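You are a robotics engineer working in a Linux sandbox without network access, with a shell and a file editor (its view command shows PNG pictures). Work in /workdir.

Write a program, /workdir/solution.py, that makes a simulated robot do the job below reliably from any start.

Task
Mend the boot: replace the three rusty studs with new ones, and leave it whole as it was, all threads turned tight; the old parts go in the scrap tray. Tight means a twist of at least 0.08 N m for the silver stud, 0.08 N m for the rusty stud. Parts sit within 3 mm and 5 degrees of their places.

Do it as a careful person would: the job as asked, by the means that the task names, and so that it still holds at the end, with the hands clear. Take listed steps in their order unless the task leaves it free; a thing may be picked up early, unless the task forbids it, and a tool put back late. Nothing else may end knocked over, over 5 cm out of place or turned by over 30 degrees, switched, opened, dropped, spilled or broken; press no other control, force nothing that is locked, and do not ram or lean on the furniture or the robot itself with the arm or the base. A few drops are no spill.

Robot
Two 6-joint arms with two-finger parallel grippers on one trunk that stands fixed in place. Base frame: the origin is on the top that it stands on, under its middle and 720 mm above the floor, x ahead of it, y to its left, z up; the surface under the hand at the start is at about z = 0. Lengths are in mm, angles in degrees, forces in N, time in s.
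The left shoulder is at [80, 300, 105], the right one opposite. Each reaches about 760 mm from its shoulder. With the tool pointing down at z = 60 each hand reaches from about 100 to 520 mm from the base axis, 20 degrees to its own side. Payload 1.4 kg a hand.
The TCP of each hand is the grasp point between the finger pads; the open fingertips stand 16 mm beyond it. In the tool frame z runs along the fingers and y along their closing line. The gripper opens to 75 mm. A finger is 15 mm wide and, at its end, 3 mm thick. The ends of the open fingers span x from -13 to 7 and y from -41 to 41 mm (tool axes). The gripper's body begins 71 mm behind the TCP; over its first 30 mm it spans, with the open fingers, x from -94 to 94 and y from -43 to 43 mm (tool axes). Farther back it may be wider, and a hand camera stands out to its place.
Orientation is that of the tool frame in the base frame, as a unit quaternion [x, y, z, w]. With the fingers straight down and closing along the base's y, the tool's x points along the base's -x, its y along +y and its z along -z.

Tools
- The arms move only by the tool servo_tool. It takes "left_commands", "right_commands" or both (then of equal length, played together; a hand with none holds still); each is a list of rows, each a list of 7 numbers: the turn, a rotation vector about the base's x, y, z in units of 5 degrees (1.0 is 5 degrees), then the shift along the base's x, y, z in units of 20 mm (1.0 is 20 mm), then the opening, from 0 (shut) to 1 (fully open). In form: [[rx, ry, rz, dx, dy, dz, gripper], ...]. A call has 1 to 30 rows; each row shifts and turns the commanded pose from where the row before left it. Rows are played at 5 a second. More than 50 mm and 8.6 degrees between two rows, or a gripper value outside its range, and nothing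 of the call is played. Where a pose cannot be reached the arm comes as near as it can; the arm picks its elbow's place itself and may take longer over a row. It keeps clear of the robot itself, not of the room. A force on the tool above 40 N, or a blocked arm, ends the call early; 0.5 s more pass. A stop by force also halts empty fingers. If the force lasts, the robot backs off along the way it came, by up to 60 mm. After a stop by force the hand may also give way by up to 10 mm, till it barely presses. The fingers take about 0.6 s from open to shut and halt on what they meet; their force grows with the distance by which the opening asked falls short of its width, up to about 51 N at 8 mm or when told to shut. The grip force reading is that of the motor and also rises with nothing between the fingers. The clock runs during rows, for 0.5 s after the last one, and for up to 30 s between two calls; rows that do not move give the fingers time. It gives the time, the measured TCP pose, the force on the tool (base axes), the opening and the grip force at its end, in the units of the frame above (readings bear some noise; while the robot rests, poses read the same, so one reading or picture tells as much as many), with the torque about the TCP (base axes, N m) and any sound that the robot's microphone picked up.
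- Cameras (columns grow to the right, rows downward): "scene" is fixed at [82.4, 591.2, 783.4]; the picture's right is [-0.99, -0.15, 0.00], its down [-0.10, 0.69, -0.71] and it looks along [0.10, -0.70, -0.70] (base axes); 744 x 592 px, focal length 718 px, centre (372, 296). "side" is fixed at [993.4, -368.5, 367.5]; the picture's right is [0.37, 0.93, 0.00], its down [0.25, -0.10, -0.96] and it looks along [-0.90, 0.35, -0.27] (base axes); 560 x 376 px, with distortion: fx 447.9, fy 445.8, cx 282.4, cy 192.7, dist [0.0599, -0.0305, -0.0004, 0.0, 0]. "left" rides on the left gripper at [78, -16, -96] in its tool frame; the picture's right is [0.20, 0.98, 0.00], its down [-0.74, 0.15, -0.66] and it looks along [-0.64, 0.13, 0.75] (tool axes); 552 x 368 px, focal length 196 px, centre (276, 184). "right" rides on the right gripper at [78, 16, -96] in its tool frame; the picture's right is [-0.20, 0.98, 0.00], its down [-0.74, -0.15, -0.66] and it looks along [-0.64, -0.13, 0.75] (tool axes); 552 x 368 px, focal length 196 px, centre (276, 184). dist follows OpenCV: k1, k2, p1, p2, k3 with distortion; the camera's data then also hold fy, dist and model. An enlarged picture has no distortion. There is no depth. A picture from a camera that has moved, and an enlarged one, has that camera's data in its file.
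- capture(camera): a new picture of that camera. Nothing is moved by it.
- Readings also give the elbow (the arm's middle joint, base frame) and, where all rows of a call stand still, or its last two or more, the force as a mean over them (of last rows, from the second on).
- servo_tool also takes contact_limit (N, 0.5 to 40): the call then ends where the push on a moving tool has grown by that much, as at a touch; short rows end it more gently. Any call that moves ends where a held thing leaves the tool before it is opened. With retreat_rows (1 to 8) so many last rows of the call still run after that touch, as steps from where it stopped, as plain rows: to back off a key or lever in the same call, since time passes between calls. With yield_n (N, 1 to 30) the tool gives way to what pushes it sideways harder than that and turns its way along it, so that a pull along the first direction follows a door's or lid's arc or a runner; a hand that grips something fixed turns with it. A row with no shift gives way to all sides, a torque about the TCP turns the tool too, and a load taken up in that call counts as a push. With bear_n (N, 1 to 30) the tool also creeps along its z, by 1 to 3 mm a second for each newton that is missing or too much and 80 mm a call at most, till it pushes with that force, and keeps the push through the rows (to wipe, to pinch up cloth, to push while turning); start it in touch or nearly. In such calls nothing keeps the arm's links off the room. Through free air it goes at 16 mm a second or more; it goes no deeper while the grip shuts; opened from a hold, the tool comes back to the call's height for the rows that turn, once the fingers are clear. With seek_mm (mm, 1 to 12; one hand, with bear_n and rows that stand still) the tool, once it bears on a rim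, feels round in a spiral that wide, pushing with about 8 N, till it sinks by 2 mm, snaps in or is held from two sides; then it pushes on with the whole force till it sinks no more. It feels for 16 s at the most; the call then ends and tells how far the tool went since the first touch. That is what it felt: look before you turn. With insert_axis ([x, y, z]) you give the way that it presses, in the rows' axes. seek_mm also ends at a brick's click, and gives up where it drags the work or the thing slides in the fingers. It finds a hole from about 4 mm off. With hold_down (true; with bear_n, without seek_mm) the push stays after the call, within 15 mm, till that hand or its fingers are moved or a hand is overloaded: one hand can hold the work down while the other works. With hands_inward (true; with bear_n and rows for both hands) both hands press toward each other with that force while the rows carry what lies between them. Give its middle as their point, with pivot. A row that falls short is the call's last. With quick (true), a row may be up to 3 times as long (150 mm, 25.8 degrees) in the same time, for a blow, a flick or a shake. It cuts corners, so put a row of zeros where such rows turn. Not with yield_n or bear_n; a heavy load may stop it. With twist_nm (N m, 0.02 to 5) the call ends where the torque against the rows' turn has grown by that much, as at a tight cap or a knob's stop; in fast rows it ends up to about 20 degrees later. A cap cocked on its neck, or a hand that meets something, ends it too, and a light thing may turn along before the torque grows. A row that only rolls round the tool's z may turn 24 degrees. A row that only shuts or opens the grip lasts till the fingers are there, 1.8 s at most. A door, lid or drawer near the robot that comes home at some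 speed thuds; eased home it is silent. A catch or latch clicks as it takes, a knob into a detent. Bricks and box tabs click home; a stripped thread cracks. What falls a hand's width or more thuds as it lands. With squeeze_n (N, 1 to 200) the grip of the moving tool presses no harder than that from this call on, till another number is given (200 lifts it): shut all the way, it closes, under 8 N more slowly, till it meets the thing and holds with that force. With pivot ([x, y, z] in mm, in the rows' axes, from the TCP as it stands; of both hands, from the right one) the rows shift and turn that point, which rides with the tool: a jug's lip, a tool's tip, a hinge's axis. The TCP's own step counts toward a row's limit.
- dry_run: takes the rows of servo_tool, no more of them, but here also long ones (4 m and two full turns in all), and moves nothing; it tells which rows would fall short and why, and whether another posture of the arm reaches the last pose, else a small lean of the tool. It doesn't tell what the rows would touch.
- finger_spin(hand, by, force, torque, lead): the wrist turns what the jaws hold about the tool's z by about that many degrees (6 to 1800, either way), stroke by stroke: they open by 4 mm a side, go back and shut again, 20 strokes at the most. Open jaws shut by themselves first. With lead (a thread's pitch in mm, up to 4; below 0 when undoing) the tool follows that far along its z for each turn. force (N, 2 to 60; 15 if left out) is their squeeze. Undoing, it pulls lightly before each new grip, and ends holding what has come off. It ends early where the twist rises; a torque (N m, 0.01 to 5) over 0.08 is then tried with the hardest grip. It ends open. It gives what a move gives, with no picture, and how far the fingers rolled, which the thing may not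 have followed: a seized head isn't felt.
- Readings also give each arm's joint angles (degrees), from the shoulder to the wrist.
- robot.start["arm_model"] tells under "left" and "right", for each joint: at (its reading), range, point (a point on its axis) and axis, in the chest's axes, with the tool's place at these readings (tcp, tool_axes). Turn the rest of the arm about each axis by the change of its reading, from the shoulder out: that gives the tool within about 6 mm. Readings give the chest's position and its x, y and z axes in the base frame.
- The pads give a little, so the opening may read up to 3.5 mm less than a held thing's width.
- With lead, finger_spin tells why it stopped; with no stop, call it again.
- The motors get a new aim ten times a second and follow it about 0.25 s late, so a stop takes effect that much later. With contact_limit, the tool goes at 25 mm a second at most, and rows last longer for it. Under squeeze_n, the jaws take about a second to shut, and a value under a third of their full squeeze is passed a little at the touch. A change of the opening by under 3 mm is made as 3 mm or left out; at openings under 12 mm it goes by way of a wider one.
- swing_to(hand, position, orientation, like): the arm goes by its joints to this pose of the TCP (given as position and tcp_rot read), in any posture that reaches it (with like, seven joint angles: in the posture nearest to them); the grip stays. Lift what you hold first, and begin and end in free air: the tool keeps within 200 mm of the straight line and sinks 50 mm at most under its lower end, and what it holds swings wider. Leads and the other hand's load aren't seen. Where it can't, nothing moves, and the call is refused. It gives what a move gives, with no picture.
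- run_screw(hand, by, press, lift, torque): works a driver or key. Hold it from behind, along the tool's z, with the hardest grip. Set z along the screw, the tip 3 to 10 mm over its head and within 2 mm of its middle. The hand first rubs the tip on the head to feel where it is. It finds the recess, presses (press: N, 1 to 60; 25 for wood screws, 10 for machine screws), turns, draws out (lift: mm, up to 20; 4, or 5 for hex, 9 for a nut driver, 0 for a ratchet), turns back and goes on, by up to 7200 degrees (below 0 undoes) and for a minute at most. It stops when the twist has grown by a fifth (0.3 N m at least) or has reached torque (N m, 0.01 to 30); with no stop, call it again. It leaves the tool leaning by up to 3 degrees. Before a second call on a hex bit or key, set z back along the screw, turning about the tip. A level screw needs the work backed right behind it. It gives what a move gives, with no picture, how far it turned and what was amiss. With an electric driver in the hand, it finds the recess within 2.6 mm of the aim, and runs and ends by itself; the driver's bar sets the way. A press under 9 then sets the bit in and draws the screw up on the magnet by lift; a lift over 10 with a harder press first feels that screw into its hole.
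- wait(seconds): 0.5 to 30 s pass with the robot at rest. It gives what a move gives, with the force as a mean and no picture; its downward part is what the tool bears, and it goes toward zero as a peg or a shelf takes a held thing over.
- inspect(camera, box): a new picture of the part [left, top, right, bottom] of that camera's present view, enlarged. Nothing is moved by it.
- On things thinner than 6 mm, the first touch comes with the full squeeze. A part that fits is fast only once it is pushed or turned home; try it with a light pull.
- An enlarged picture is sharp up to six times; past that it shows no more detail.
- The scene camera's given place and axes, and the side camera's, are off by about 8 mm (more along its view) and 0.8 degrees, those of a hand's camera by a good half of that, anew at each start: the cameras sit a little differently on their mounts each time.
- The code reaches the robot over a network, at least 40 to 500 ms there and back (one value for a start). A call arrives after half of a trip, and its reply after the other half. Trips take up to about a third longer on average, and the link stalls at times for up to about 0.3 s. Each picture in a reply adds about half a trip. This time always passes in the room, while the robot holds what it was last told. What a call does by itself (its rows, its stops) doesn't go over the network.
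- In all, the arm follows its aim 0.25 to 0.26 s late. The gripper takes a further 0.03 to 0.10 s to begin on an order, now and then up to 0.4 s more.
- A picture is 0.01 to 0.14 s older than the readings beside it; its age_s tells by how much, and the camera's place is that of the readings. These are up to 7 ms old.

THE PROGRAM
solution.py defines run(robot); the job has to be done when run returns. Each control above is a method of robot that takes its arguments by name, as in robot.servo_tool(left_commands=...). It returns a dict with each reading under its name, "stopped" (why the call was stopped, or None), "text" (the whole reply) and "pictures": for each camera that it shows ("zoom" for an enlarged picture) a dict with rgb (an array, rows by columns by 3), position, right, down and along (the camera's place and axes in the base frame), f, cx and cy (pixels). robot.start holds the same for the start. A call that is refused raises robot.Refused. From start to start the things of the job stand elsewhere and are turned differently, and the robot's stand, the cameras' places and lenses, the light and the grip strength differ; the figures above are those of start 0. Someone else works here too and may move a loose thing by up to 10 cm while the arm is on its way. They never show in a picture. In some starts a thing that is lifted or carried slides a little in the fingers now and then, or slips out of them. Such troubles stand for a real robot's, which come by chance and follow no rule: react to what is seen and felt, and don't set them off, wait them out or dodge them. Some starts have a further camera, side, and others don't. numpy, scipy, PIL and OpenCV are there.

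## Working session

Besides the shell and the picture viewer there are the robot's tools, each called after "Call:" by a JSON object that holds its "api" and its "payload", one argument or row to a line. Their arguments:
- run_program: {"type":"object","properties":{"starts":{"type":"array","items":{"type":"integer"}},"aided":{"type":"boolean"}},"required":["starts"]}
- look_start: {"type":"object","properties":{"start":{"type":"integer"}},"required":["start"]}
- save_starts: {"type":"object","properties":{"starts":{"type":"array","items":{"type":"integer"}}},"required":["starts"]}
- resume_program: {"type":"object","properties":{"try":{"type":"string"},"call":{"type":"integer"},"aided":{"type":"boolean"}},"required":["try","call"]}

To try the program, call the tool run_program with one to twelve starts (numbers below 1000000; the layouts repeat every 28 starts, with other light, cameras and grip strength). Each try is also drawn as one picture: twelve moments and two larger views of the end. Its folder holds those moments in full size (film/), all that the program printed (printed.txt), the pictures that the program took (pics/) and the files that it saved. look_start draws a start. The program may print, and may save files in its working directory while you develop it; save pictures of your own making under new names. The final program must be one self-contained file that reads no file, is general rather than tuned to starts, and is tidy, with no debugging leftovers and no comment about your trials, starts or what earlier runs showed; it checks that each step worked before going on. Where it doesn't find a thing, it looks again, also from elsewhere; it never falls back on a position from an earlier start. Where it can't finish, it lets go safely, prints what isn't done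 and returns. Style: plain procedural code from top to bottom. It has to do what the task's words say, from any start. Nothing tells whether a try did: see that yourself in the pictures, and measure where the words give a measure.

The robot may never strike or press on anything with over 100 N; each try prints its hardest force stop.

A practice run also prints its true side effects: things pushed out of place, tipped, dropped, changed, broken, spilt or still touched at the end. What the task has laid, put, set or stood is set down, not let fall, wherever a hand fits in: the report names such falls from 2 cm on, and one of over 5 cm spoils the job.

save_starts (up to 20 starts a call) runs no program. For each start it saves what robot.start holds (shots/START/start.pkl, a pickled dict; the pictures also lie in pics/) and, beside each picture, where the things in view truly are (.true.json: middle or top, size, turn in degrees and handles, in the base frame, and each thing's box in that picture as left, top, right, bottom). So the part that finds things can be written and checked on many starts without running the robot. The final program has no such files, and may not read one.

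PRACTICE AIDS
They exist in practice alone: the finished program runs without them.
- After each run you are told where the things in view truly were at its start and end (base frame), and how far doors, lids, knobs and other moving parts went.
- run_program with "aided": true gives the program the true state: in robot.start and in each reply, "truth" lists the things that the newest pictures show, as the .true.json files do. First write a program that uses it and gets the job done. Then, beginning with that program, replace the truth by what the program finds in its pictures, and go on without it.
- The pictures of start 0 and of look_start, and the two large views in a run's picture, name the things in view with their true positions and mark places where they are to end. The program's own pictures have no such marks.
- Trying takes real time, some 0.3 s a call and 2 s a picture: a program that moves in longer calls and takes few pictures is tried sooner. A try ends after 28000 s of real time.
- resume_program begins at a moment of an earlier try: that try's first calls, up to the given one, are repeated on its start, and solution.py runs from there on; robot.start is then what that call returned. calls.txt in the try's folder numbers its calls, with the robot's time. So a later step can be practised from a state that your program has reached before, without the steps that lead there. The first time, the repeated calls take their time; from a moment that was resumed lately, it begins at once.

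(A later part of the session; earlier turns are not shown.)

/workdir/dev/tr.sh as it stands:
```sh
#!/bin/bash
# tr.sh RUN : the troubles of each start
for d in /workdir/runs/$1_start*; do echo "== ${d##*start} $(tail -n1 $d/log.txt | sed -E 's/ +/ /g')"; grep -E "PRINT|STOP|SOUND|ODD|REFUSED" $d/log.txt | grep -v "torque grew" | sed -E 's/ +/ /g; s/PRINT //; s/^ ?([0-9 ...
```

Call:
{"api": "run_program", "payload": {
  "starts": [78,80,82,83,109,87,107,95,104,117,101,100],
  "aided": true
}}

```text
start 78: the program ran to its end; ended at 1411 s after 878 calls; force stops 0; side effects: none; picture: runs/028_start78/film.png
truly, at the start (base frame, mm): football boot middle [217.0, 30.0, 57.0], turned -91.0 degrees; silver stud middle [250.0, -338.0, 17.0], turned -146.0 degrees; silver stud middle [241.0, 128.0, 120.0], turned -91.0 degrees; silver stud middle [187.0, 6.0, 120.0], turned -91.0 degrees; silver stud middle [241.0, -398.0, 9.0], turned -31.0 degrees; silver stud middle [317.0, -383.0, 9.0], turned 14.0 degrees; silver stud middle [241.0, -52.0, 120.0], turned -91.0 degrees; rusty stud middle [198.0, 129.0, 120.0], turned -91.0 degrees; rusty stud middle [247.0, 5.0, 120.0], turned -91.0 degrees; rusty stud middle [189.0, -51.0, 120.0], turned -91.0 degrees; scrap tray top [356.0, -230.0, 12.0], turned -84.0 degrees; black right sandal middle [416.0, 360.0, 40.0], turned 136.0 degrees; scrap tray middle [356.0, -230.0, 19.0], turned -84.0 degrees; pale blue toothbrush middle [415.0, 191.0, 7.0], turned 95.0 degrees; stud board middle [316.0, -234.0, 9.0], turned -84.0 degrees; black sandal sole middle [570.0, -269.0, 15.0], turned -89.0 degrees
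truly, at the end (base frame, mm): football boot middle [217.0, 30.0, 57.0], turned -91.0 degrees; silver stud middle [246.0, 5.0, 120.0], turned -142.0 degrees; silver stud middle [241.0, 128.0, 120.0], turned -91.0 degrees; silver stud middle [186.0, 7.0, 120.0], turned -91.0 degrees; silver stud middle [198.0, 129.0, 120.0], turned -139.0 degrees; silver stud middle [189.0, -51.0, 120.0], turned -133.0 degrees; silver stud middle [241.0, -52.0, 120.0], turned -91.0 degrees; rusty stud middle [354.0, -234.0, 21.0], turned 115.0 degrees; rusty stud middle [334.0, -193.0, 24.0], turned 134.0 degrees; rusty stud middle [369.0, -277.0, 21.0], turned 135.0 degrees; scrap tray top [356.0, -230.0, 12.0], turned -84.0 degrees; cream brush cup middle [310.0, -470.0, 48.0], turned -90.0 degrees; stud board middle [317.0, -234.0, 9.0], turned -84.0 degrees; scrap tray middle [356.0, -230.0, 19.0], turned -84.0 degrees; black right sandal middle [416.0, 360.0, 40.0], turned 136.0 degrees; sponge middle [450.0, -510.0, 16.0]
[878] troubles 1: The boot is mended.

start 80: the program ran to its end; ended at 1258 s after 739 calls; force stops 0; side effects: none; picture: runs/028_start80/film.png
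truly, at the start (base frame, mm): football boot middle [160.0, -31.0, 57.0], turned -95.0 degrees; silver stud middle [229.0, -229.0, 17.0], turned 86.0 degrees; silver stud middle [191.0, 65.0, 120.0], turned -95.0 degrees; silver stud middle [128.0, -53.0, 120.0], turned -95.0 degrees; silver stud middle [271.0, -449.0, 9.0], turned -134.0 degrees; silver stud middle [402.0, -175.0, 9.0], turned -157.0 degrees; silver stud middle [178.0, -114.0, 120.0], turned -95.0 degrees; rusty stud middle [148.0, 69.0, 120.0], turned -95.0 degrees; rusty stud middle [188.0, -58.0, 120.0], turned -95.0 degrees; rusty stud middle [127.0, -110.0, 120.0], turned -95.0 degrees; scrap tray top [375.0, -305.0, 12.0], turned -90.0 degrees; black right sandal middle [416.0, 310.0, 40.0], turned 136.0 degrees; scrap tray middle [375.0, -305.0, 19.0], turned -90.0 degrees; stud board middle [335.0, -305.0, 9.0], turned -90.0 degrees; pale blue toothbrush middle [415.0, 141.0, 7.0], turned 95.0 degrees; black sandal sole middle [554.0, -340.0, 15.0], turned -97.0 degrees
truly, at the end (base frame, mm): football boot middle [160.0, -31.0, 57.0], turned -95.0 degrees; silver stud middle [126.0, -109.0, 120.0], turned -86.0 degrees; silver stud middle [191.0, 65.0, 120.0], turned -95.0 degrees; silver stud middle [128.0, -52.0, 120.0], turned -95.0 degrees; silver stud middle [148.0, 69.0, 120.0], turned -131.0 degrees; silver stud middle [187.0, -58.0, 120.0], turned -99.0 degrees; silver stud middle [178.0, -114.0, 120.0], turned -95.0 degrees; rusty stud middle [364.0, -315.0, 21.0], turned -158.0 degrees; rusty stud middle [360.0, -268.0, 24.0], turned 119.0 degrees; rusty stud middle [384.0, -349.0, 21.0], turned 79.0 degrees; scrap tray top [375.0, -305.0, 12.0], turned -90.0 degrees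; stud board middle [335.0, -305.0, 9.0], turned -90.0 degrees; scrap tray middle [375.0, -305.0, 19.0], turned -90.0 degrees; cream brush cup middle [310.0, -520.0, 48.0], turned -90.0 degrees; black right sandal middle [416.0, 310.0, 40.0], turned 136.0 degrees; sponge middle [450.0, -560.0, 16.0]
[739] troubles 0: The boot is mended.

start 82: the program ran to its end; ended at 1322 s after 801 calls; force stops 0; side effects: none; picture: runs/028_start82/film.png
truly, at the start (base frame, mm): football boot middle [176.0, -52.0, 57.0], turned -81.0 degrees; silver stud middle [348.0, -313.0, 9.0], turned 12.0 degrees; silver stud middle [182.0, 49.0, 120.0], turned -81.0 degrees; silver stud middle [151.0, -81.0, 120.0], turned -81.0 degrees; silver stud middle [205.0, -386.0, 9.0], turned 2.0 degrees; silver stud middle [214.0, -506.0, 9.0], turned -166.0 degrees; silver stud middle [215.0, -128.0, 120.0], turned -81.0 degrees; rusty stud middle [140.0, 42.0, 120.0], turned -81.0 degrees; rusty stud middle [210.0, -71.0, 120.0], turned -81.0 degrees; rusty stud middle [164.0, -136.0, 120.0], turned -81.0 degrees; scrap tray top [375.0, -455.0, 12.0], turned -90.0 degrees; white wipe middle [475.0, -191.0, 30.0], its own corners [[470.0, -113.0, 26.0], [408.0, -255.0, 2.0], [522.0, -279.0, 0.0], [494.0, -119.0, 24.0]], 58% lying open; black right sandal middle [416.0, 160.0, 40.0], turned 136.0 degrees; cotton swab middle [565.0, 296.0, 23.0], turned -99.0 degrees; cotton swab middle [568.0, 289.0, 27.0], turned -74.0 degrees; scrap tray middle [375.0, -455.0, 19.0], turned -90.0 degrees
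truly, at the end (base frame, mm): football boot middle [176.0, -51.0, 57.0], turned -81.0 degrees; silver stud middle [139.0, 42.0, 120.0], turned -135.0 degrees; silver stud middle [182.0, 49.0, 120.0], turned -81.0 degrees; silver stud middle [151.0, -80.0, 120.0], turned -81.0 degrees; silver stud middle [210.0, -71.0, 120.0], turned -116.0 degrees; silver stud middle [164.0, -136.0, 120.0], turned -47.0 degrees; silver stud middle [215.0, -128.0, 120.0], turned -81.0 degrees; rusty stud middle [361.0, -458.0, 24.0], turned -27.0 degrees; rusty stud middle [391.0, -489.0, 21.0], turned 27.0 degrees; rusty stud middle [343.0, -401.0, 21.0], turned -63.0 degrees; scrap tray top [375.0, -455.0, 12.0], turned -90.0 degrees; stud board middle [335.0, -455.0, 9.0], turned -90.0 degrees; scrap tray middle [375.0, -455.0, 19.0], turned -90.0 degrees; white wipe middle [475.0, -191.0, 30.0], its own corners [[470.0, -113.0, 26.0], [408.0, -255.0, 2.0], [522.0, -279.0, 0.0], [494.0, -119.0, 24.0]], 58% lying open; yellow tape roll middle [480.0, -148.0, 15.0], turned -50.0 degrees; black right sandal middle [416.0, 160.0, 40.0], turned 136.0 degrees
[801] troubles 1: The boot is mended.

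start 83: the program ran to its end; ended at 1412 s after 788 calls; force stops 0; side effects: none; picture: runs/028_start83/film.png
truly, at the start (base frame, mm): football boot middle [132.0, 23.0, 57.0], turned -81.0 degrees; silver stud middle [295.0, -129.0, 9.0], turned -42.0 degrees; silver stud middle [139.0, 124.0, 120.0], turned -81.0 degrees; silver stud middle [106.0, -6.0, 120.0], turned -81.0 degrees; silver stud middle [368.0, -112.0, 9.0], turned -109.0 degrees; silver stud middle [292.0, -390.0, 9.0], turned -120.0 degrees; silver stud middle [170.0, -54.0, 120.0], turned -81.0 degrees; rusty stud middle [96.0, 117.0, 120.0], turned -81.0 degrees; rusty stud middle [166.0, 3.0, 120.0], turned -81.0 degrees; rusty stud middle [119.0, -61.0, 120.0], turned -81.0 degrees; scrap tray top [383.0, -276.0, 12.0], turned -94.0 degrees; scrap tray middle [383.0, -276.0, 19.0], turned -94.0 degrees; black right sandal middle [416.0, 360.0, 40.0], turned 136.0 degrees; stud board middle [343.0, -274.0, 9.0], turned -94.0 degrees; pale blue toothbrush middle [415.0, 191.0, 7.0], turned 95.0 degrees; black sandal sole middle [551.0, -294.0, 15.0], turned -84.0 degrees
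truly, at the end (base frame, mm): football boot middle [132.0, 23.0, 57.0], turned -81.0 degrees; silver stud middle [97.0, 117.0, 120.0], turned -112.0 degrees; silver stud middle [139.0, 123.0, 120.0], turned -81.0 degrees; silver stud middle [106.0, -6.0, 120.0], turned -81.0 degrees; silver stud middle [166.0, 3.0, 120.0], turned -128.0 degrees; silver stud middle [119.0, -62.0, 120.0], turned -178.0 degrees; silver stud middle [170.0, -54.0, 120.0], turned -81.0 degrees; rusty stud middle [383.0, -283.0, 21.0], turned 73.0 degrees; rusty stud middle [364.0, -237.0, 24.0], turned 64.0 degrees; rusty stud middle [346.0, -312.0, 21.0], turned 37.0 degrees; scrap tray top [383.0, -276.0, 12.0], turned -94.0 degrees; stud board middle [343.0, -274.0, 9.0], turned -94.0 degrees; cream brush cup middle [310.0, -470.0, 48.0], turned -90.0 degrees; scrap tray middle [383.0, -276.0, 19.0], turned -94.0 degrees; black right sandal middle [416.0, 360.0, 40.0], turned 136.0 degrees; sponge middle [450.0, -510.0, 16.0]
truly, parts that move: steel pump dish slides from 0 (shut) to 6 (open) mm: -0 at the start, -0 to -0 on the way, -0 at the end
[788] troubles 1: The boot is mended.

start 109: the program ran to its end; ended at 1422 s after 898 calls; force stops 0; side effects: none; picture: runs/028_start109/film.png
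truly, at the start (base frame, mm): football boot middle [165.0, -56.0, 57.0], turned -94.0 degrees; silver stud middle [281.0, -339.0, 9.0], turned -25.0 degrees; silver stud middle [194.0, 41.0, 120.0], turned -94.0 degrees; silver stud middle [134.0, -78.0, 120.0], turned -94.0 degrees; silver stud middle [207.0, -410.0, 9.0], turned -58.0 degrees; silver stud middle [280.0, -586.0, 9.0], turned -162.0 degrees; silver stud middle [185.0, -139.0, 120.0], turned -94.0 degrees; rusty stud middle [151.0, 44.0, 120.0], turned -94.0 degrees; rusty stud middle [193.0, -83.0, 120.0], turned -94.0 degrees; rusty stud middle [133.0, -135.0, 120.0], turned -94.0 degrees; scrap tray top [375.0, -455.0, 12.0], turned -90.0 degrees; white wipe middle [475.0, -191.0, 30.0], its own corners [[470.0, -113.0, 26.0], [408.0, -255.0, 2.0], [522.0, -279.0, 0.0], [494.0, -119.0, 24.0]], 58% lying open; black right sandal middle [416.0, 160.0, 40.0], turned 136.0 degrees; cotton swab middle [565.0, 296.0, 23.0], turned -99.0 degrees; cotton swab middle [568.0, 289.0, 27.0], turned -74.0 degrees; scrap tray middle [375.0, -455.0, 19.0], turned -90.0 degrees
truly, at the end (base frame, mm): football boot middle [164.0, -70.0, 57.0], turned -99.0 degrees; silver stud middle [159.0, 31.0, 120.0], turned -148.0 degrees; silver stud middle [201.0, 24.0, 120.0], turned -99.0 degrees; silver stud middle [130.0, -89.0, 120.0], turned -99.0 degrees; silver stud middle [268.0, -393.0, 30.0], turned 148.0 degrees; silver stud middle [189.0, -99.0, 126.0], turned 152.0 degrees; silver stud middle [176.0, -154.0, 120.0], turned -99.0 degrees; rusty stud middle [346.0, -445.0, 21.0], turned 113.0 degrees; rusty stud middle [392.0, -485.0, 21.0], turned 80.0 degrees; rusty stud middle [374.0, -405.0,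 21.0], turned 3.0 degrees; scrap tray top [376.0, -455.0, 12.0], turned -90.0 degrees; stud board middle [336.0, -455.0, 9.0], turned -90.0 degrees; scrap tray middle [376.0, -455.0, 19.0], turned -90.0 degrees; cream brush cup middle [310.0, -670.0, 48.0], turned -90.0 degrees; white wipe middle [475.0, -191.0, 30.0], its own corners [[470.0, -113.0, 26.0], [408.0, -255.0, 2.0], [522.0, -279.0, 0.0], [494.0, -119.0, 24.0]], 58% lying open; black sandal sole middle [559.0, -492.0, 15.0], turned -83.0 degrees
898 on.py", line 1720, in print
    elif DEV['troubles'] > 9: raise RuntimeError('too many troubles')
                              ^^^^^^^^^^^^^^^^^^^^^^^^^^^^^^^^^^^^^^^
RuntimeError: too many troubles

start 87: the program ran to its end; ended at 1314 s after 790 calls; force stops 0; side effects: none; picture: runs/028_start87/film.png
truly, at the start (base frame, mm): football boot middle [196.0, 57.0, 57.0], turned -86.0 degrees; silver stud middle [232.0, -287.0, 9.0], turned 91.0 degrees; silver stud middle [212.0, 157.0, 120.0], turned -86.0 degrees; silver stud middle [168.0, 31.0, 120.0], turned -86.0 degrees; silver stud middle [228.0, -115.0, 9.0], turned -60.0 degrees; silver stud middle [340.0, -369.0, 9.0], turned 179.0 degrees; silver stud middle [227.0, -22.0, 120.0], turned -86.0 degrees; rusty stud middle [169.0, 154.0, 120.0], turned -86.0 degrees; rusty stud middle [228.0, 35.0, 120.0], turned -86.0 degrees; rusty stud middle [175.0, -26.0, 120.0], turned -86.0 degrees; scrap tray top [430.0, -236.0, 12.0], turned -88.0 degrees; black right sandal middle [416.0, 360.0, 40.0], turned 136.0 degrees; scrap tray middle [430.0, -236.0, 19.0], turned -88.0 degrees; stud board middle [390.0, -237.0, 9.0], turned -88.0 degrees; pale blue toothbrush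 middle [415.0, 191.0, 7.0], turned 95.0 degrees; cream brush cup middle [310.0, -470.0, 48.0], turned -90.0 degrees
truly, at the end (base frame, mm): football boot middle [196.0, 57.0, 57.0], turned -86.0 degrees; silver stud middle [168.0, 154.0, 120.0], turned -68.0 degrees; silver stud middle [211.0, 157.0, 120.0], turned -86.0 degrees; silver stud middle [168.0, 31.0, 120.0], turned -86.0 degrees; silver stud middle [228.0, 35.0, 120.0], turned -144.0 degrees; silver stud middle [175.0, -26.0, 120.0], turned -12.0 degrees; silver stud middle [227.0, -22.0, 120.0], turned -86.0 degrees; rusty stud middle [426.0, -245.0, 21.0], turned -70.0 degrees; rusty stud middle [423.0, -176.0, 21.0], turned -105.0 degrees; rusty stud middle [409.0, -280.0, 24.0], turned 110.0 degrees; scrap tray top [430.0, -236.0, 12.0], turned -88.0 degrees; cream brush cup middle [310.0, -470.0, 48.0], turned -90.0 degrees; stud board middle [390.0, -237.0, 9.0], turned -88.0 degrees; black right sandal middle [416.0, 360.0, 40.0], turned 136.0 degrees; scrap tray middle [430.0, -236.0, 19.0], turned -88.0 degrees; sponge middle [450.0, -510.0, 16.0]
[790] troubles 0: The boot is mended.

start 107: the program ran to its end; ended at 1163 s after 751 calls; force stops 0; side effects: none; picture: runs/028_start107/film.png
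truly, at the start (base frame, mm): football boot middle [176.0, 22.0, 57.0], turned -67.0 degrees; silver stud middle [209.0, -191.0, 9.0], turned 103.0 degrees; silver stud middle [157.0, 121.0, 120.0], turned -67.0 degrees; silver stud middle [158.0, -13.0, 120.0], turned -67.0 degrees; silver stud middle [254.0, -410.0, 9.0], turned -10.0 degrees; silver stud middle [383.0, -113.0, 9.0], turned 15.0 degrees; silver stud middle [233.0, -43.0, 120.0], turned -67.0 degrees; rusty stud middle [117.0, 103.0, 120.0], turned -67.0 degrees; rusty stud middle [213.0, 11.0, 120.0], turned -67.0 degrees; rusty stud middle [185.0, -63.0, 120.0], turned -67.0 degrees; scrap tray top [372.0, -271.0, 12.0], turned -91.0 degrees; scrap tray middle [372.0, -271.0, 19.0], turned -91.0 degrees; black right sandal middle [416.0, 360.0, 40.0], turned 136.0 degrees; stud board middle [332.0, -270.0, 9.0], turned -91.0 degrees; pale blue toothbrush middle [415.0, 191.0, 7.0], turned 95.0 degrees; cream brush cup middle [310.0, -470.0, 48.0], turned -90.0 degrees
truly, at the end (base frame, mm): football boot middle [176.0, 22.0, 57.0], turned -67.0 degrees; silver stud middle [184.0, -64.0, 120.0], turned -165.0 degrees; silver stud middle [157.0, 120.0, 120.0], turned -67.0 degrees; silver stud middle [158.0, -13.0, 120.0], turned -67.0 degrees; silver stud middle [213.0, 11.0, 120.0], turned 35.0 degrees; silver stud middle [117.0, 103.0, 120.0], turned -118.0 degrees; silver stud middle [232.0, -43.0, 120.0], turned -67.0 degrees; rusty stud middle [383.0, -274.0, 21.0], turned -20.0 degrees; rusty stud middle [357.0, -231.0, 24.0], turned 65.0 degrees; rusty stud middle [355.0, -309.0, 24.0], turned 66.0 degrees; scrap tray top [372.0, -271.0, 12.0], turned -91.0 degrees; stud board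 middle [332.0, -270.0, 9.0], turned -91.0 degrees; cream brush cup middle [310.0, -470.0, 48.0], turned -90.0 degrees; scrap tray middle [372.0, -271.0, 19.0], turned -91.0 degrees; black right sandal middle [416.0, 360.0, 40.0], turned 136.0 degrees; sponge middle [450.0, -510.0, 16.0]
truly, parts that move: steel pump dish slides from 0 (shut) to 6 (open) mm: -0 at the start, -0 to -0 on the way, -0 at the end
[751] troubles 0: The boot is mended.

start 95: the program ran to its end; ended at 1461 s after 775 calls; force stops 0; side effects: none; picture: runs/028_start95/film.png
truly, at the start (base frame, mm): football boot middle [178.0, 94.0, 57.0], turned -87.0 degrees; silver stud middle [259.0, -266.0, 17.0], turned -127.0 degrees; silver stud middle [195.0, 193.0, 120.0], turned -87.0 degrees; silver stud middle [149.0, 68.0, 120.0], turned -87.0 degrees; silver stud middle [341.0, -363.0, 9.0], turned -99.0 degrees; silver stud middle [308.0, -335.0, 17.0], turned 76.0 degrees; silver stud middle [208.0, 14.0, 120.0], turned -87.0 degrees; rusty stud middle [152.0, 191.0, 120.0], turned -87.0 degrees; rusty stud middle [209.0, 71.0, 120.0], turned -87.0 degrees; rusty stud middle [156.0, 11.0, 120.0], turned -87.0 degrees; scrap tray top [419.0, -180.0, 12.0], turned 173.0 degrees; black right sandal middle [416.0, 360.0, 40.0], turned 136.0 degrees; stud board middle [372.0, -254.0, 9.0], turned -102.0 degrees; pale blue toothbrush middle [415.0, 191.0, 7.0], turned 95.0 degrees; scrap tray middle [419.0, -180.0, 19.0], turned 173.0 degrees; cream brush cup middle [310.0, -470.0, 48.0], turned -90.0 degrees
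truly, at the end (base frame, mm): football boot middle [178.0, 94.0, 57.0], turned -87.0 degrees; silver stud middle [152.0, 191.0, 120.0], turned -77.0 degrees; silver stud middle [195.0, 194.0, 120.0], turned -87.0 degrees; silver stud middle [149.0, 68.0, 120.0], turned -87.0 degrees; silver stud middle [209.0, 71.0, 120.0], turned -134.0 degrees; silver stud middle [156.0, 11.0, 120.0], turned -130.0 degrees; silver stud middle [208.0, 14.0, 120.0], turned -87.0 degrees; rusty stud middle [416.0, -179.0, 24.0], turned 17.0 degrees; rusty stud middle [437.0, -184.0, 21.0], turned -5.0 degrees; rusty stud middle [367.0, -193.0, 21.0], turned 56.0 degrees; scrap tray top [420.0, -180.0, 12.0], turned 172.0 degrees; cream brush cup middle [310.0, -470.0, 48.0], turned -90.0 degrees; stud board middle [373.0, -254.0, 9.0], turned -102.0 degrees; black right sandal middle [416.0, 360.0, 40.0], turned 136.0 degrees; scrap tray middle [420.0, -180.0, 19.0], turned 172.0 degrees; sponge middle [450.0, -510.0, 16.0]
truly, parts that move: steel pump dish slides from 0 (shut) to 6 (open) mm: -0 at the start, -0 to -0 on the way, -0 at the end
[775] troubles 1: The boot is mended.

start 104: the program ran to its end; ended at 1210 s after 795 calls; force stops 0; side effects: none; picture: runs/028_start104/film.png
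truly, at the start (base frame, mm): football boot middle [209.0, 42.0, 57.0], turned -96.0 degrees; silver stud middle [229.0, -312.0, 17.0], turned 65.0 degrees; silver stud middle [240.0, 138.0, 120.0], turned -96.0 degrees; silver stud middle [177.0, 21.0, 120.0], turned -96.0 degrees; silver stud middle [202.0, -202.0, 9.0], turned -119.0 degrees; silver stud middle [314.0, -377.0, 9.0], turned 140.0 degrees; silver stud middle [227.0, -41.0, 120.0], turned -96.0 degrees; rusty stud middle [197.0, 143.0, 120.0], turned -96.0 degrees; rusty stud middle [237.0, 15.0, 120.0], turned -96.0 degrees; rusty stud middle [175.0, -36.0, 120.0], turned -96.0 degrees; scrap tray top [375.0, -255.0, 12.0], turned -90.0 degrees; scrap tray middle [375.0, -255.0, 19.0], turned -90.0 degrees; black right sandal middle [416.0, 360.0, 40.0], turned 136.0 degrees; stud board middle [335.0, -255.0, 9.0], turned -90.0 degrees; pale blue toothbrush middle [415.0, 191.0, 7.0], turned 95.0 degrees; black sandal sole middle [567.0, -286.0, 15.0], turned -77.0 degrees
truly, at the end (base frame, mm): football boot middle [209.0, 43.0, 57.0], turned -96.0 degrees; silver stud middle [175.0, -36.0, 120.0], turned -155.0 degrees; silver stud middle [240.0, 139.0, 120.0], turned -96.0 degrees; silver stud middle [177.0, 21.0, 120.0], turned -96.0 degrees; silver stud middle [236.0, 15.0, 120.0], turned -126.0 degrees; silver stud middle [197.0, 143.0, 120.0], turned -175.0 degrees; silver stud middle [227.0, -41.0, 120.0], turned -96.0 degrees; rusty stud middle [397.0, -244.0, 21.0], turned -78.0 degrees; rusty stud middle [359.0, -275.0, 24.0], turned 129.0 degrees; rusty stud middle [346.0, -211.0, 21.0], turned 45.0 degrees; scrap tray top [375.0, -255.0, 12.0], turned -90.0 degrees; stud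 board middle [335.0, -255.0, 9.0], turned -90.0 degrees; cream brush cup middle [310.0, -470.0, 48.0], turned -90.0 degrees; scrap tray middle [375.0, -255.0, 19.0], turned -90.0 degrees; black right sandal middle [416.0, 360.0, 40.0], turned 136.0 degrees; sponge middle [450.0, -510.0, 16.0]
[795] troubles 0: The boot is mended.

start 117: the program ran to its end; ended at 1522 s after 965 calls; force stops 0; side effects: none; picture: runs/028_start117/film.png
truly, at the start (base frame, mm): football boot middle [149.0, 56.0, 57.0], turned -75.0 degrees; silver stud middle [346.0, -349.0, 17.0], turned 37.0 degrees; silver stud middle [143.0, 157.0, 120.0], turned -75.0 degrees; silver stud middle [126.0, 24.0, 120.0], turned -75.0 degrees; silver stud middle [204.0, -345.0, 9.0], turned 59.0 degrees; silver stud middle [229.0, -139.0, 9.0], turned 2.0 degrees; silver stud middle [195.0, -16.0, 120.0], turned -75.0 degrees; rusty stud middle [102.0, 145.0, 120.0], turned -75.0 degrees; rusty stud middle [184.0, 40.0, 120.0], turned -75.0 degrees; rusty stud middle [145.0, -30.0, 120.0], turned -75.0 degrees; scrap tray top [431.0, -185.0, 12.0], turned 117.0 degrees; black right sandal middle [416.0, 360.0, 40.0], turned 136.0 degrees; stud board middle [398.0, -254.0, 9.0], turned -86.0 degrees; pale blue toothbrush middle [415.0, 191.0, 7.0], turned 95.0 degrees; scrap tray middle [431.0, -185.0, 19.0], turned 117.0 degrees; cream brush cup middle [310.0, -470.0, 48.0], turned -90.0 degrees
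truly, at the end (base frame, mm): football boot middle [149.0, 56.0, 57.0], turned -75.0 degrees; silver stud middle [145.0, -30.0, 120.0], turned -5.0 degrees; silver stud middle [144.0, 156.0, 120.0], turned -75.0 degrees; silver stud middle [126.0, 24.0, 120.0], turned -75.0 degrees; silver stud middle [184.0, 40.0, 120.0], turned -148.0 degrees; silver stud middle [102.0, 145.0, 120.0], turned -118.0 degrees; silver stud middle [195.0, -16.0, 120.0], turned -75.0 degrees; rusty stud middle [455.0, -188.0, 21.0], turned -41.0 degrees; rusty stud middle [421.0, -227.0, 21.0], turned 63.0 degrees; rusty stud middle [411.0, -177.0, 24.0], turned 38.0 degrees; scrap tray top [431.0, -185.0, 12.0], turned 117.0 degrees; cream brush cup middle [310.0, -470.0, 48.0], turned -90.0 degrees; stud board middle [398.0, -254.0, 9.0], turned -86.0 degrees; black right sandal middle [416.0, 360.0, 40.0], turned 136.0 degrees; scrap tray middle [431.0, -185.0, 19.0], turned 117.0 degrees; sponge middle [450.0, -510.0, 16.0]
truly, parts that move: steel pump dish slides from 0 (shut) to 6 (open) mm: -0 at the start, -0 to -0 on the way, -0 at the end
[965] troubles 3: The boot is mended.

start 101: the program ran to its end; ended at 1570 s after 1034 calls; force stops 0; side effects: none; picture: runs/028_start101/film.png
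truly, at the start (base frame, mm): football boot middle [130.0, -30.0, 57.0], turned -82.0 degrees; silver stud middle [200.0, -263.0, 9.0], turned -31.0 degrees; silver stud middle [138.0, 71.0, 120.0], turned -82.0 degrees; silver stud middle [104.0, -58.0, 120.0], turned -82.0 degrees; silver stud middle [358.0, -223.0, 17.0], turned -168.0 degrees; silver stud middle [239.0, -432.0, 9.0], turned -25.0 degrees; silver stud middle [167.0, -107.0, 120.0], turned -82.0 degrees; rusty stud middle [96.0, 65.0, 120.0], turned -82.0 degrees; rusty stud middle [163.0, -50.0, 120.0], turned -82.0 degrees; rusty stud middle [115.0, -114.0, 120.0], turned -82.0 degrees; scrap tray top [370.0, -338.0, 12.0], turned -107.0 degrees; black right sandal middle [416.0, 310.0, 40.0], turned 136.0 degrees; scrap tray middle [370.0, -338.0, 19.0], turned -107.0 degrees; stud board middle [335.0, -305.0, 9.0], turned -90.0 degrees; pale blue toothbrush middle [415.0, 141.0, 7.0], turned 95.0 degrees; black sandal sole middle [573.0, -287.0, 15.0], turned -75.0 degrees
truly, at the end (base frame, mm): football boot middle [129.0, -29.0, 57.0], turned -81.0 degrees; silver stud middle [162.0, -49.0, 120.0], turned -104.0 degrees; silver stud middle [135.0, 71.0, 120.0], turned -81.0 degrees; silver stud middle [103.0, -58.0, 120.0], turned -81.0 degrees; silver stud middle [115.0, -114.0, 120.0], turned -51.0 degrees; silver stud middle [93.0, 65.0, 120.0], turned -102.0 degrees; silver stud middle [167.0, -106.0, 120.0], turned -81.0 degrees; rusty stud middle [351.0, -335.0, 24.0], turned 52.0 degrees; rusty stud middle [386.0, -326.0, 21.0], turned 111.0 degrees; rusty stud middle [372.0, -376.0, 21.0], turned 48.0 degrees; scrap tray top [370.0, -338.0, 12.0], turned -107.0 degrees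; stud board middle [335.0, -305.0, 9.0], turned -90.0 degrees; scrap tray middle [370.0, -338.0, 19.0], turned -107.0 degrees; cream brush cup middle [310.0, -520.0, 48.0], turned -90.0 degrees; black right sandal middle [416.0, 310.0, 40.0], turned 136.0 degrees; sponge middle [450.0, -560.0, 16.0]
[1034] troubles 1: The boot is mended.

start 100: the program ran to its end; ended at 1322 s after 869 calls; force stops 0; side effects: none; picture: runs/028_start100/film.png
truly, at the start (base frame, mm): football boot middle [182.0, 17.0, 57.0], turned -81.0 degrees; silver stud middle [285.0, -200.0, 9.0], turned -120.0 degrees; silver stud middle [187.0, 118.0, 120.0], turned -81.0 degrees; silver stud middle [156.0, -12.0, 120.0], turned -81.0 degrees; silver stud middle [247.0, -428.0, 17.0], turned 95.0 degrees; silver stud middle [321.0, -474.0, 9.0], turned -112.0 degrees; silver stud middle [221.0, -59.0, 120.0], turned -81.0 degrees; rusty stud middle [145.0, 111.0, 120.0], turned -81.0 degrees; rusty stud middle [216.0, -2.0, 120.0], turned -81.0 degrees; rusty stud middle [170.0, -68.0, 120.0], turned -81.0 degrees; scrap tray top [399.0, -307.0, 12.0], turned -164.0 degrees; black right sandal middle [416.0, 260.0, 40.0], turned 136.0 degrees; scrap tray middle [399.0, -307.0, 19.0], turned -164.0 degrees; stud board middle [350.0, -356.0, 9.0], turned -88.0 degrees; cotton swab middle [568.0, 389.0, 27.0], turned -74.0 degrees; pale blue toothbrush middle [415.0, 91.0, 7.0], turned 95.0 degrees
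truly, at the end (base frame, mm): football boot middle [182.0, 17.0, 57.0], turned -81.0 degrees; silver stud middle [145.0, 111.0, 120.0], turned 177.0 degrees; silver stud middle [187.0, 118.0, 120.0], turned -81.0 degrees; silver stud middle [156.0, -12.0, 120.0], turned -81.0 degrees; silver stud middle [169.0, -68.0, 120.0], turned -101.0 degrees; silver stud middle [215.0, -2.0, 120.0], turned -134.0 degrees; silver stud middle [221.0, -59.0, 120.0], turned -81.0 degrees; rusty stud middle [389.0, -328.0, 21.0], turned 162.0 degrees; rusty stud middle [403.0, -277.0, 21.0], turned 99.0 degrees; rusty stud middle [432.0, -300.0, 21.0], turned -68.0 degrees; scrap tray top [399.0, -307.0, 12.0], turned -164.0 degrees; stud board middle [350.0, -356.0, 9.0], turned -88.0 degrees; scrap tray middle [399.0, -307.0, 19.0], turned -164.0 degrees; cream brush cup middle [310.0, -570.0, 48.0], turned -90.0 degrees; black right sandal middle [416.0, 260.0, 40.0], turned 136.0 degrees; white wipe middle [475.0, -91.0, 30.0], its own corners [[470.0, -13.0, 26.0], [408.0, -155.0, 2.0], [522.0, -179.0, 0.0], [494.0, -19.0, 24.0]], 58% lying open
[869] troubles 1: The boot is mended.
```

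```bash
cd /workdir && W=170 dev/tr.sh 028; grep -h " reset " runs/028_start*/log.txt | wc -l; grep -h " reset " runs/028_start{78,101}/log.txt | head -14 | cut -c1-160
```

```text
== 100  869 1322 END real 2413 cpu 62
108 take_out: the old stud did not come out
869 The boot is mended.
== 101 1034 1570 END real 2804 cpu 60
746 ODD ["right hand out of reach, approached as far as the arm can: row 15 (row 15: the arm would meet the robot's body; short by 9.0 mm and 2.0 degrees)"]
747 put_in: the right hand could not go where it was sent
1034 The boot is mended.
== 104  795 1210 END real 2301 cpu 63
795 The boot is mended.
== 107  751 1163 END real 2186 cpu 51
751 The boot is mended.
== 109  898 1422 END real 2646 cpu 109
513 put_in: the stud in the fingers is not seen clearly
514 STOP stopped in row 4 (right hand): the held thing left the tool; the commanded pose is now the measured one
514 put_in: stopped in row 4 (right hand): the held thing left the tool; the commanded pose is now the measured one
582 put_in: the stud has turned in the fingers
631 put_in: the stud in the fingers is not seen clearly
634 put_in: the stud sits badly in the fingers
681 put_in: the stud in the fingers is not seen clearly
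684 put_in: the stud sits badly in the fingers
719 put_in: the stud in the fingers is not seen clearly
847 put_in: the stud sits badly in the fingers
898 put_in: no grip on a stud could be settled on
== 117  965 1522 END real 2739 cpu 105
407 put_in: the stud sits badly in the fingers
781 put_in: a stud is not where it was seen
812 put_in: there is no room to grip a stud
965 The boot is mended.
== 78  878 1411 END real 2590 cpu 67
356 put_in: a stud is not where it was seen
878 The boot is mended.
== 80  739 1258 END real 2294 cpu 50
739 The boot is mended.
== 82  801 1322 END real 2430 cpu 58
334 put_in: a stud is not where it was seen
801 The boot is mended.
== 83  788 1412 END real 2576 cpu 65
461 put_in: a stud is not where it was seen
788 The boot is mended.
== 87  790 1314 END real 2422 cpu 57
790 The boot is mended.
== 95  775 1461 END real 2565 cpu 84
772 gather_scrap: no loose rusty stud is to be seen
775 The boot is mended.
45
 358    599    reset right [1.3,-0.4,1.0,-0.3,-0.2,1.6] -> [0.2,-0.0,0.0,0.0,0.0,0.1] moved [0.1,-0.5,-0.0] 
 726   1163    reset right [0.6,-0.4,0.6,-0.0,0.5,1.5] -> [-0.0,-0.0,0.0,0.0,0.1,-0.0] moved [0.1,0.4,0.0] 
 413    640     reset right [0.3,1.4,-2.2,1.1,-0.5,0.8] -> [-0.1,0.0,-0.0,-0.0,-0.1,-0.1] moved [-0.1,0.1,0.1] 
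 747   1090    reset right [-6.2,24.6,15.2,-18.1,-5.7,-13.2] -> [0.1,-0.0,-0.1,-0.1,0.1,-0.2] moved [-0.1,0.2,-0.2] 
 928   1384    reset right [-0.7,-0.4,0.6,-0.1,-1.1,-1.4] -> [0.0,0.0,-0.0,-0.0,0.0,0.0] moved [-0.1,-0.1,-0.1] 
```

```bash
cd /workdir; wc -l src/*.py; ls; W=150 dev/tr.sh 028
```

```text
  284 src/a_arm.py
  197 src/b_edges.py
  104 src/c_models.py
  194 src/d_sight.py
  146 src/e_ways.py
  220 src/f_finding.py
  165 src/g_turning.py
  280 src/h_carrying.py
  117 src/i_job.py
 1707 total
__pycache__
dev
geo.py
mont.py
pics
runs
shots
solution.py
src
start0
tab.py
== 100  869 1322 END real 2413 cpu 62
108 take_out: the old stud did not come out
869 The boot is mended.
== 101 1034 1570 END real 2804 cpu 60
746 ODD ["right hand out of reach, approached as far as the arm can: row 15 (row 15: the arm would meet the robot's body; short by 9.0 mm and 2.0 degr
747 put_in: the right hand could not go where it was sent
1034 The boot is mended.
== 104  795 1210 END real 2301 cpu 63
795 The boot is mended.
== 107  751 1163 END real 2186 cpu 51
751 The boot is mended.
== 109  898 1422 END real 2646 cpu 109
513 put_in: the stud in the fingers is not seen clearly
514 STOP stopped in row 4 (right hand): the held thing left the tool; the commanded pose is now the measured one
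514 put_in: stopped in row 4 (right hand): the held thing left the tool; the commanded pose is now the measured one
582 put_in: the stud has turned in the fingers
631 put_in: the stud in the fingers is not seen clearly
634 put_in: the stud sits badly in the fingers
681 put_in: the stud in the fingers is not seen clearly
684 put_in: the stud sits badly in the fingers
719 put_in: the stud in the fingers is not seen clearly
847 put_in: the stud sits badly in the fingers
898 put_in: no grip on a stud could be settled on
== 117  965 1522 END real 2739 cpu 105
407 put_in: the stud sits badly in the fingers
781 put_in: a stud is not where it was seen
812 put_in: there is no room to grip a stud
965 The boot is mended.
== 78  878 1411 END real 2590 cpu 67
356 put_in: a stud is not where it was seen
878 The boot is mended.
== 80  739 1258 END real 2294 cpu 50
739 The boot is mended.
== 82  801 1322 END real 2430 cpu 58
334 put_in: a stud is not where it was seen
801 The boot is mended.
== 83  788 1412 END real 2576 cpu 65
461 put_in: a stud is not where it was seen
788 The boot is mended.
== 87  790 1314 END real 2422 cpu 57
790 The boot is mended.
== 95  775 1461 END real 2565 cpu 84
772 gather_scrap: no loose rusty stud is to be seen
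775 The boot is mended.
```

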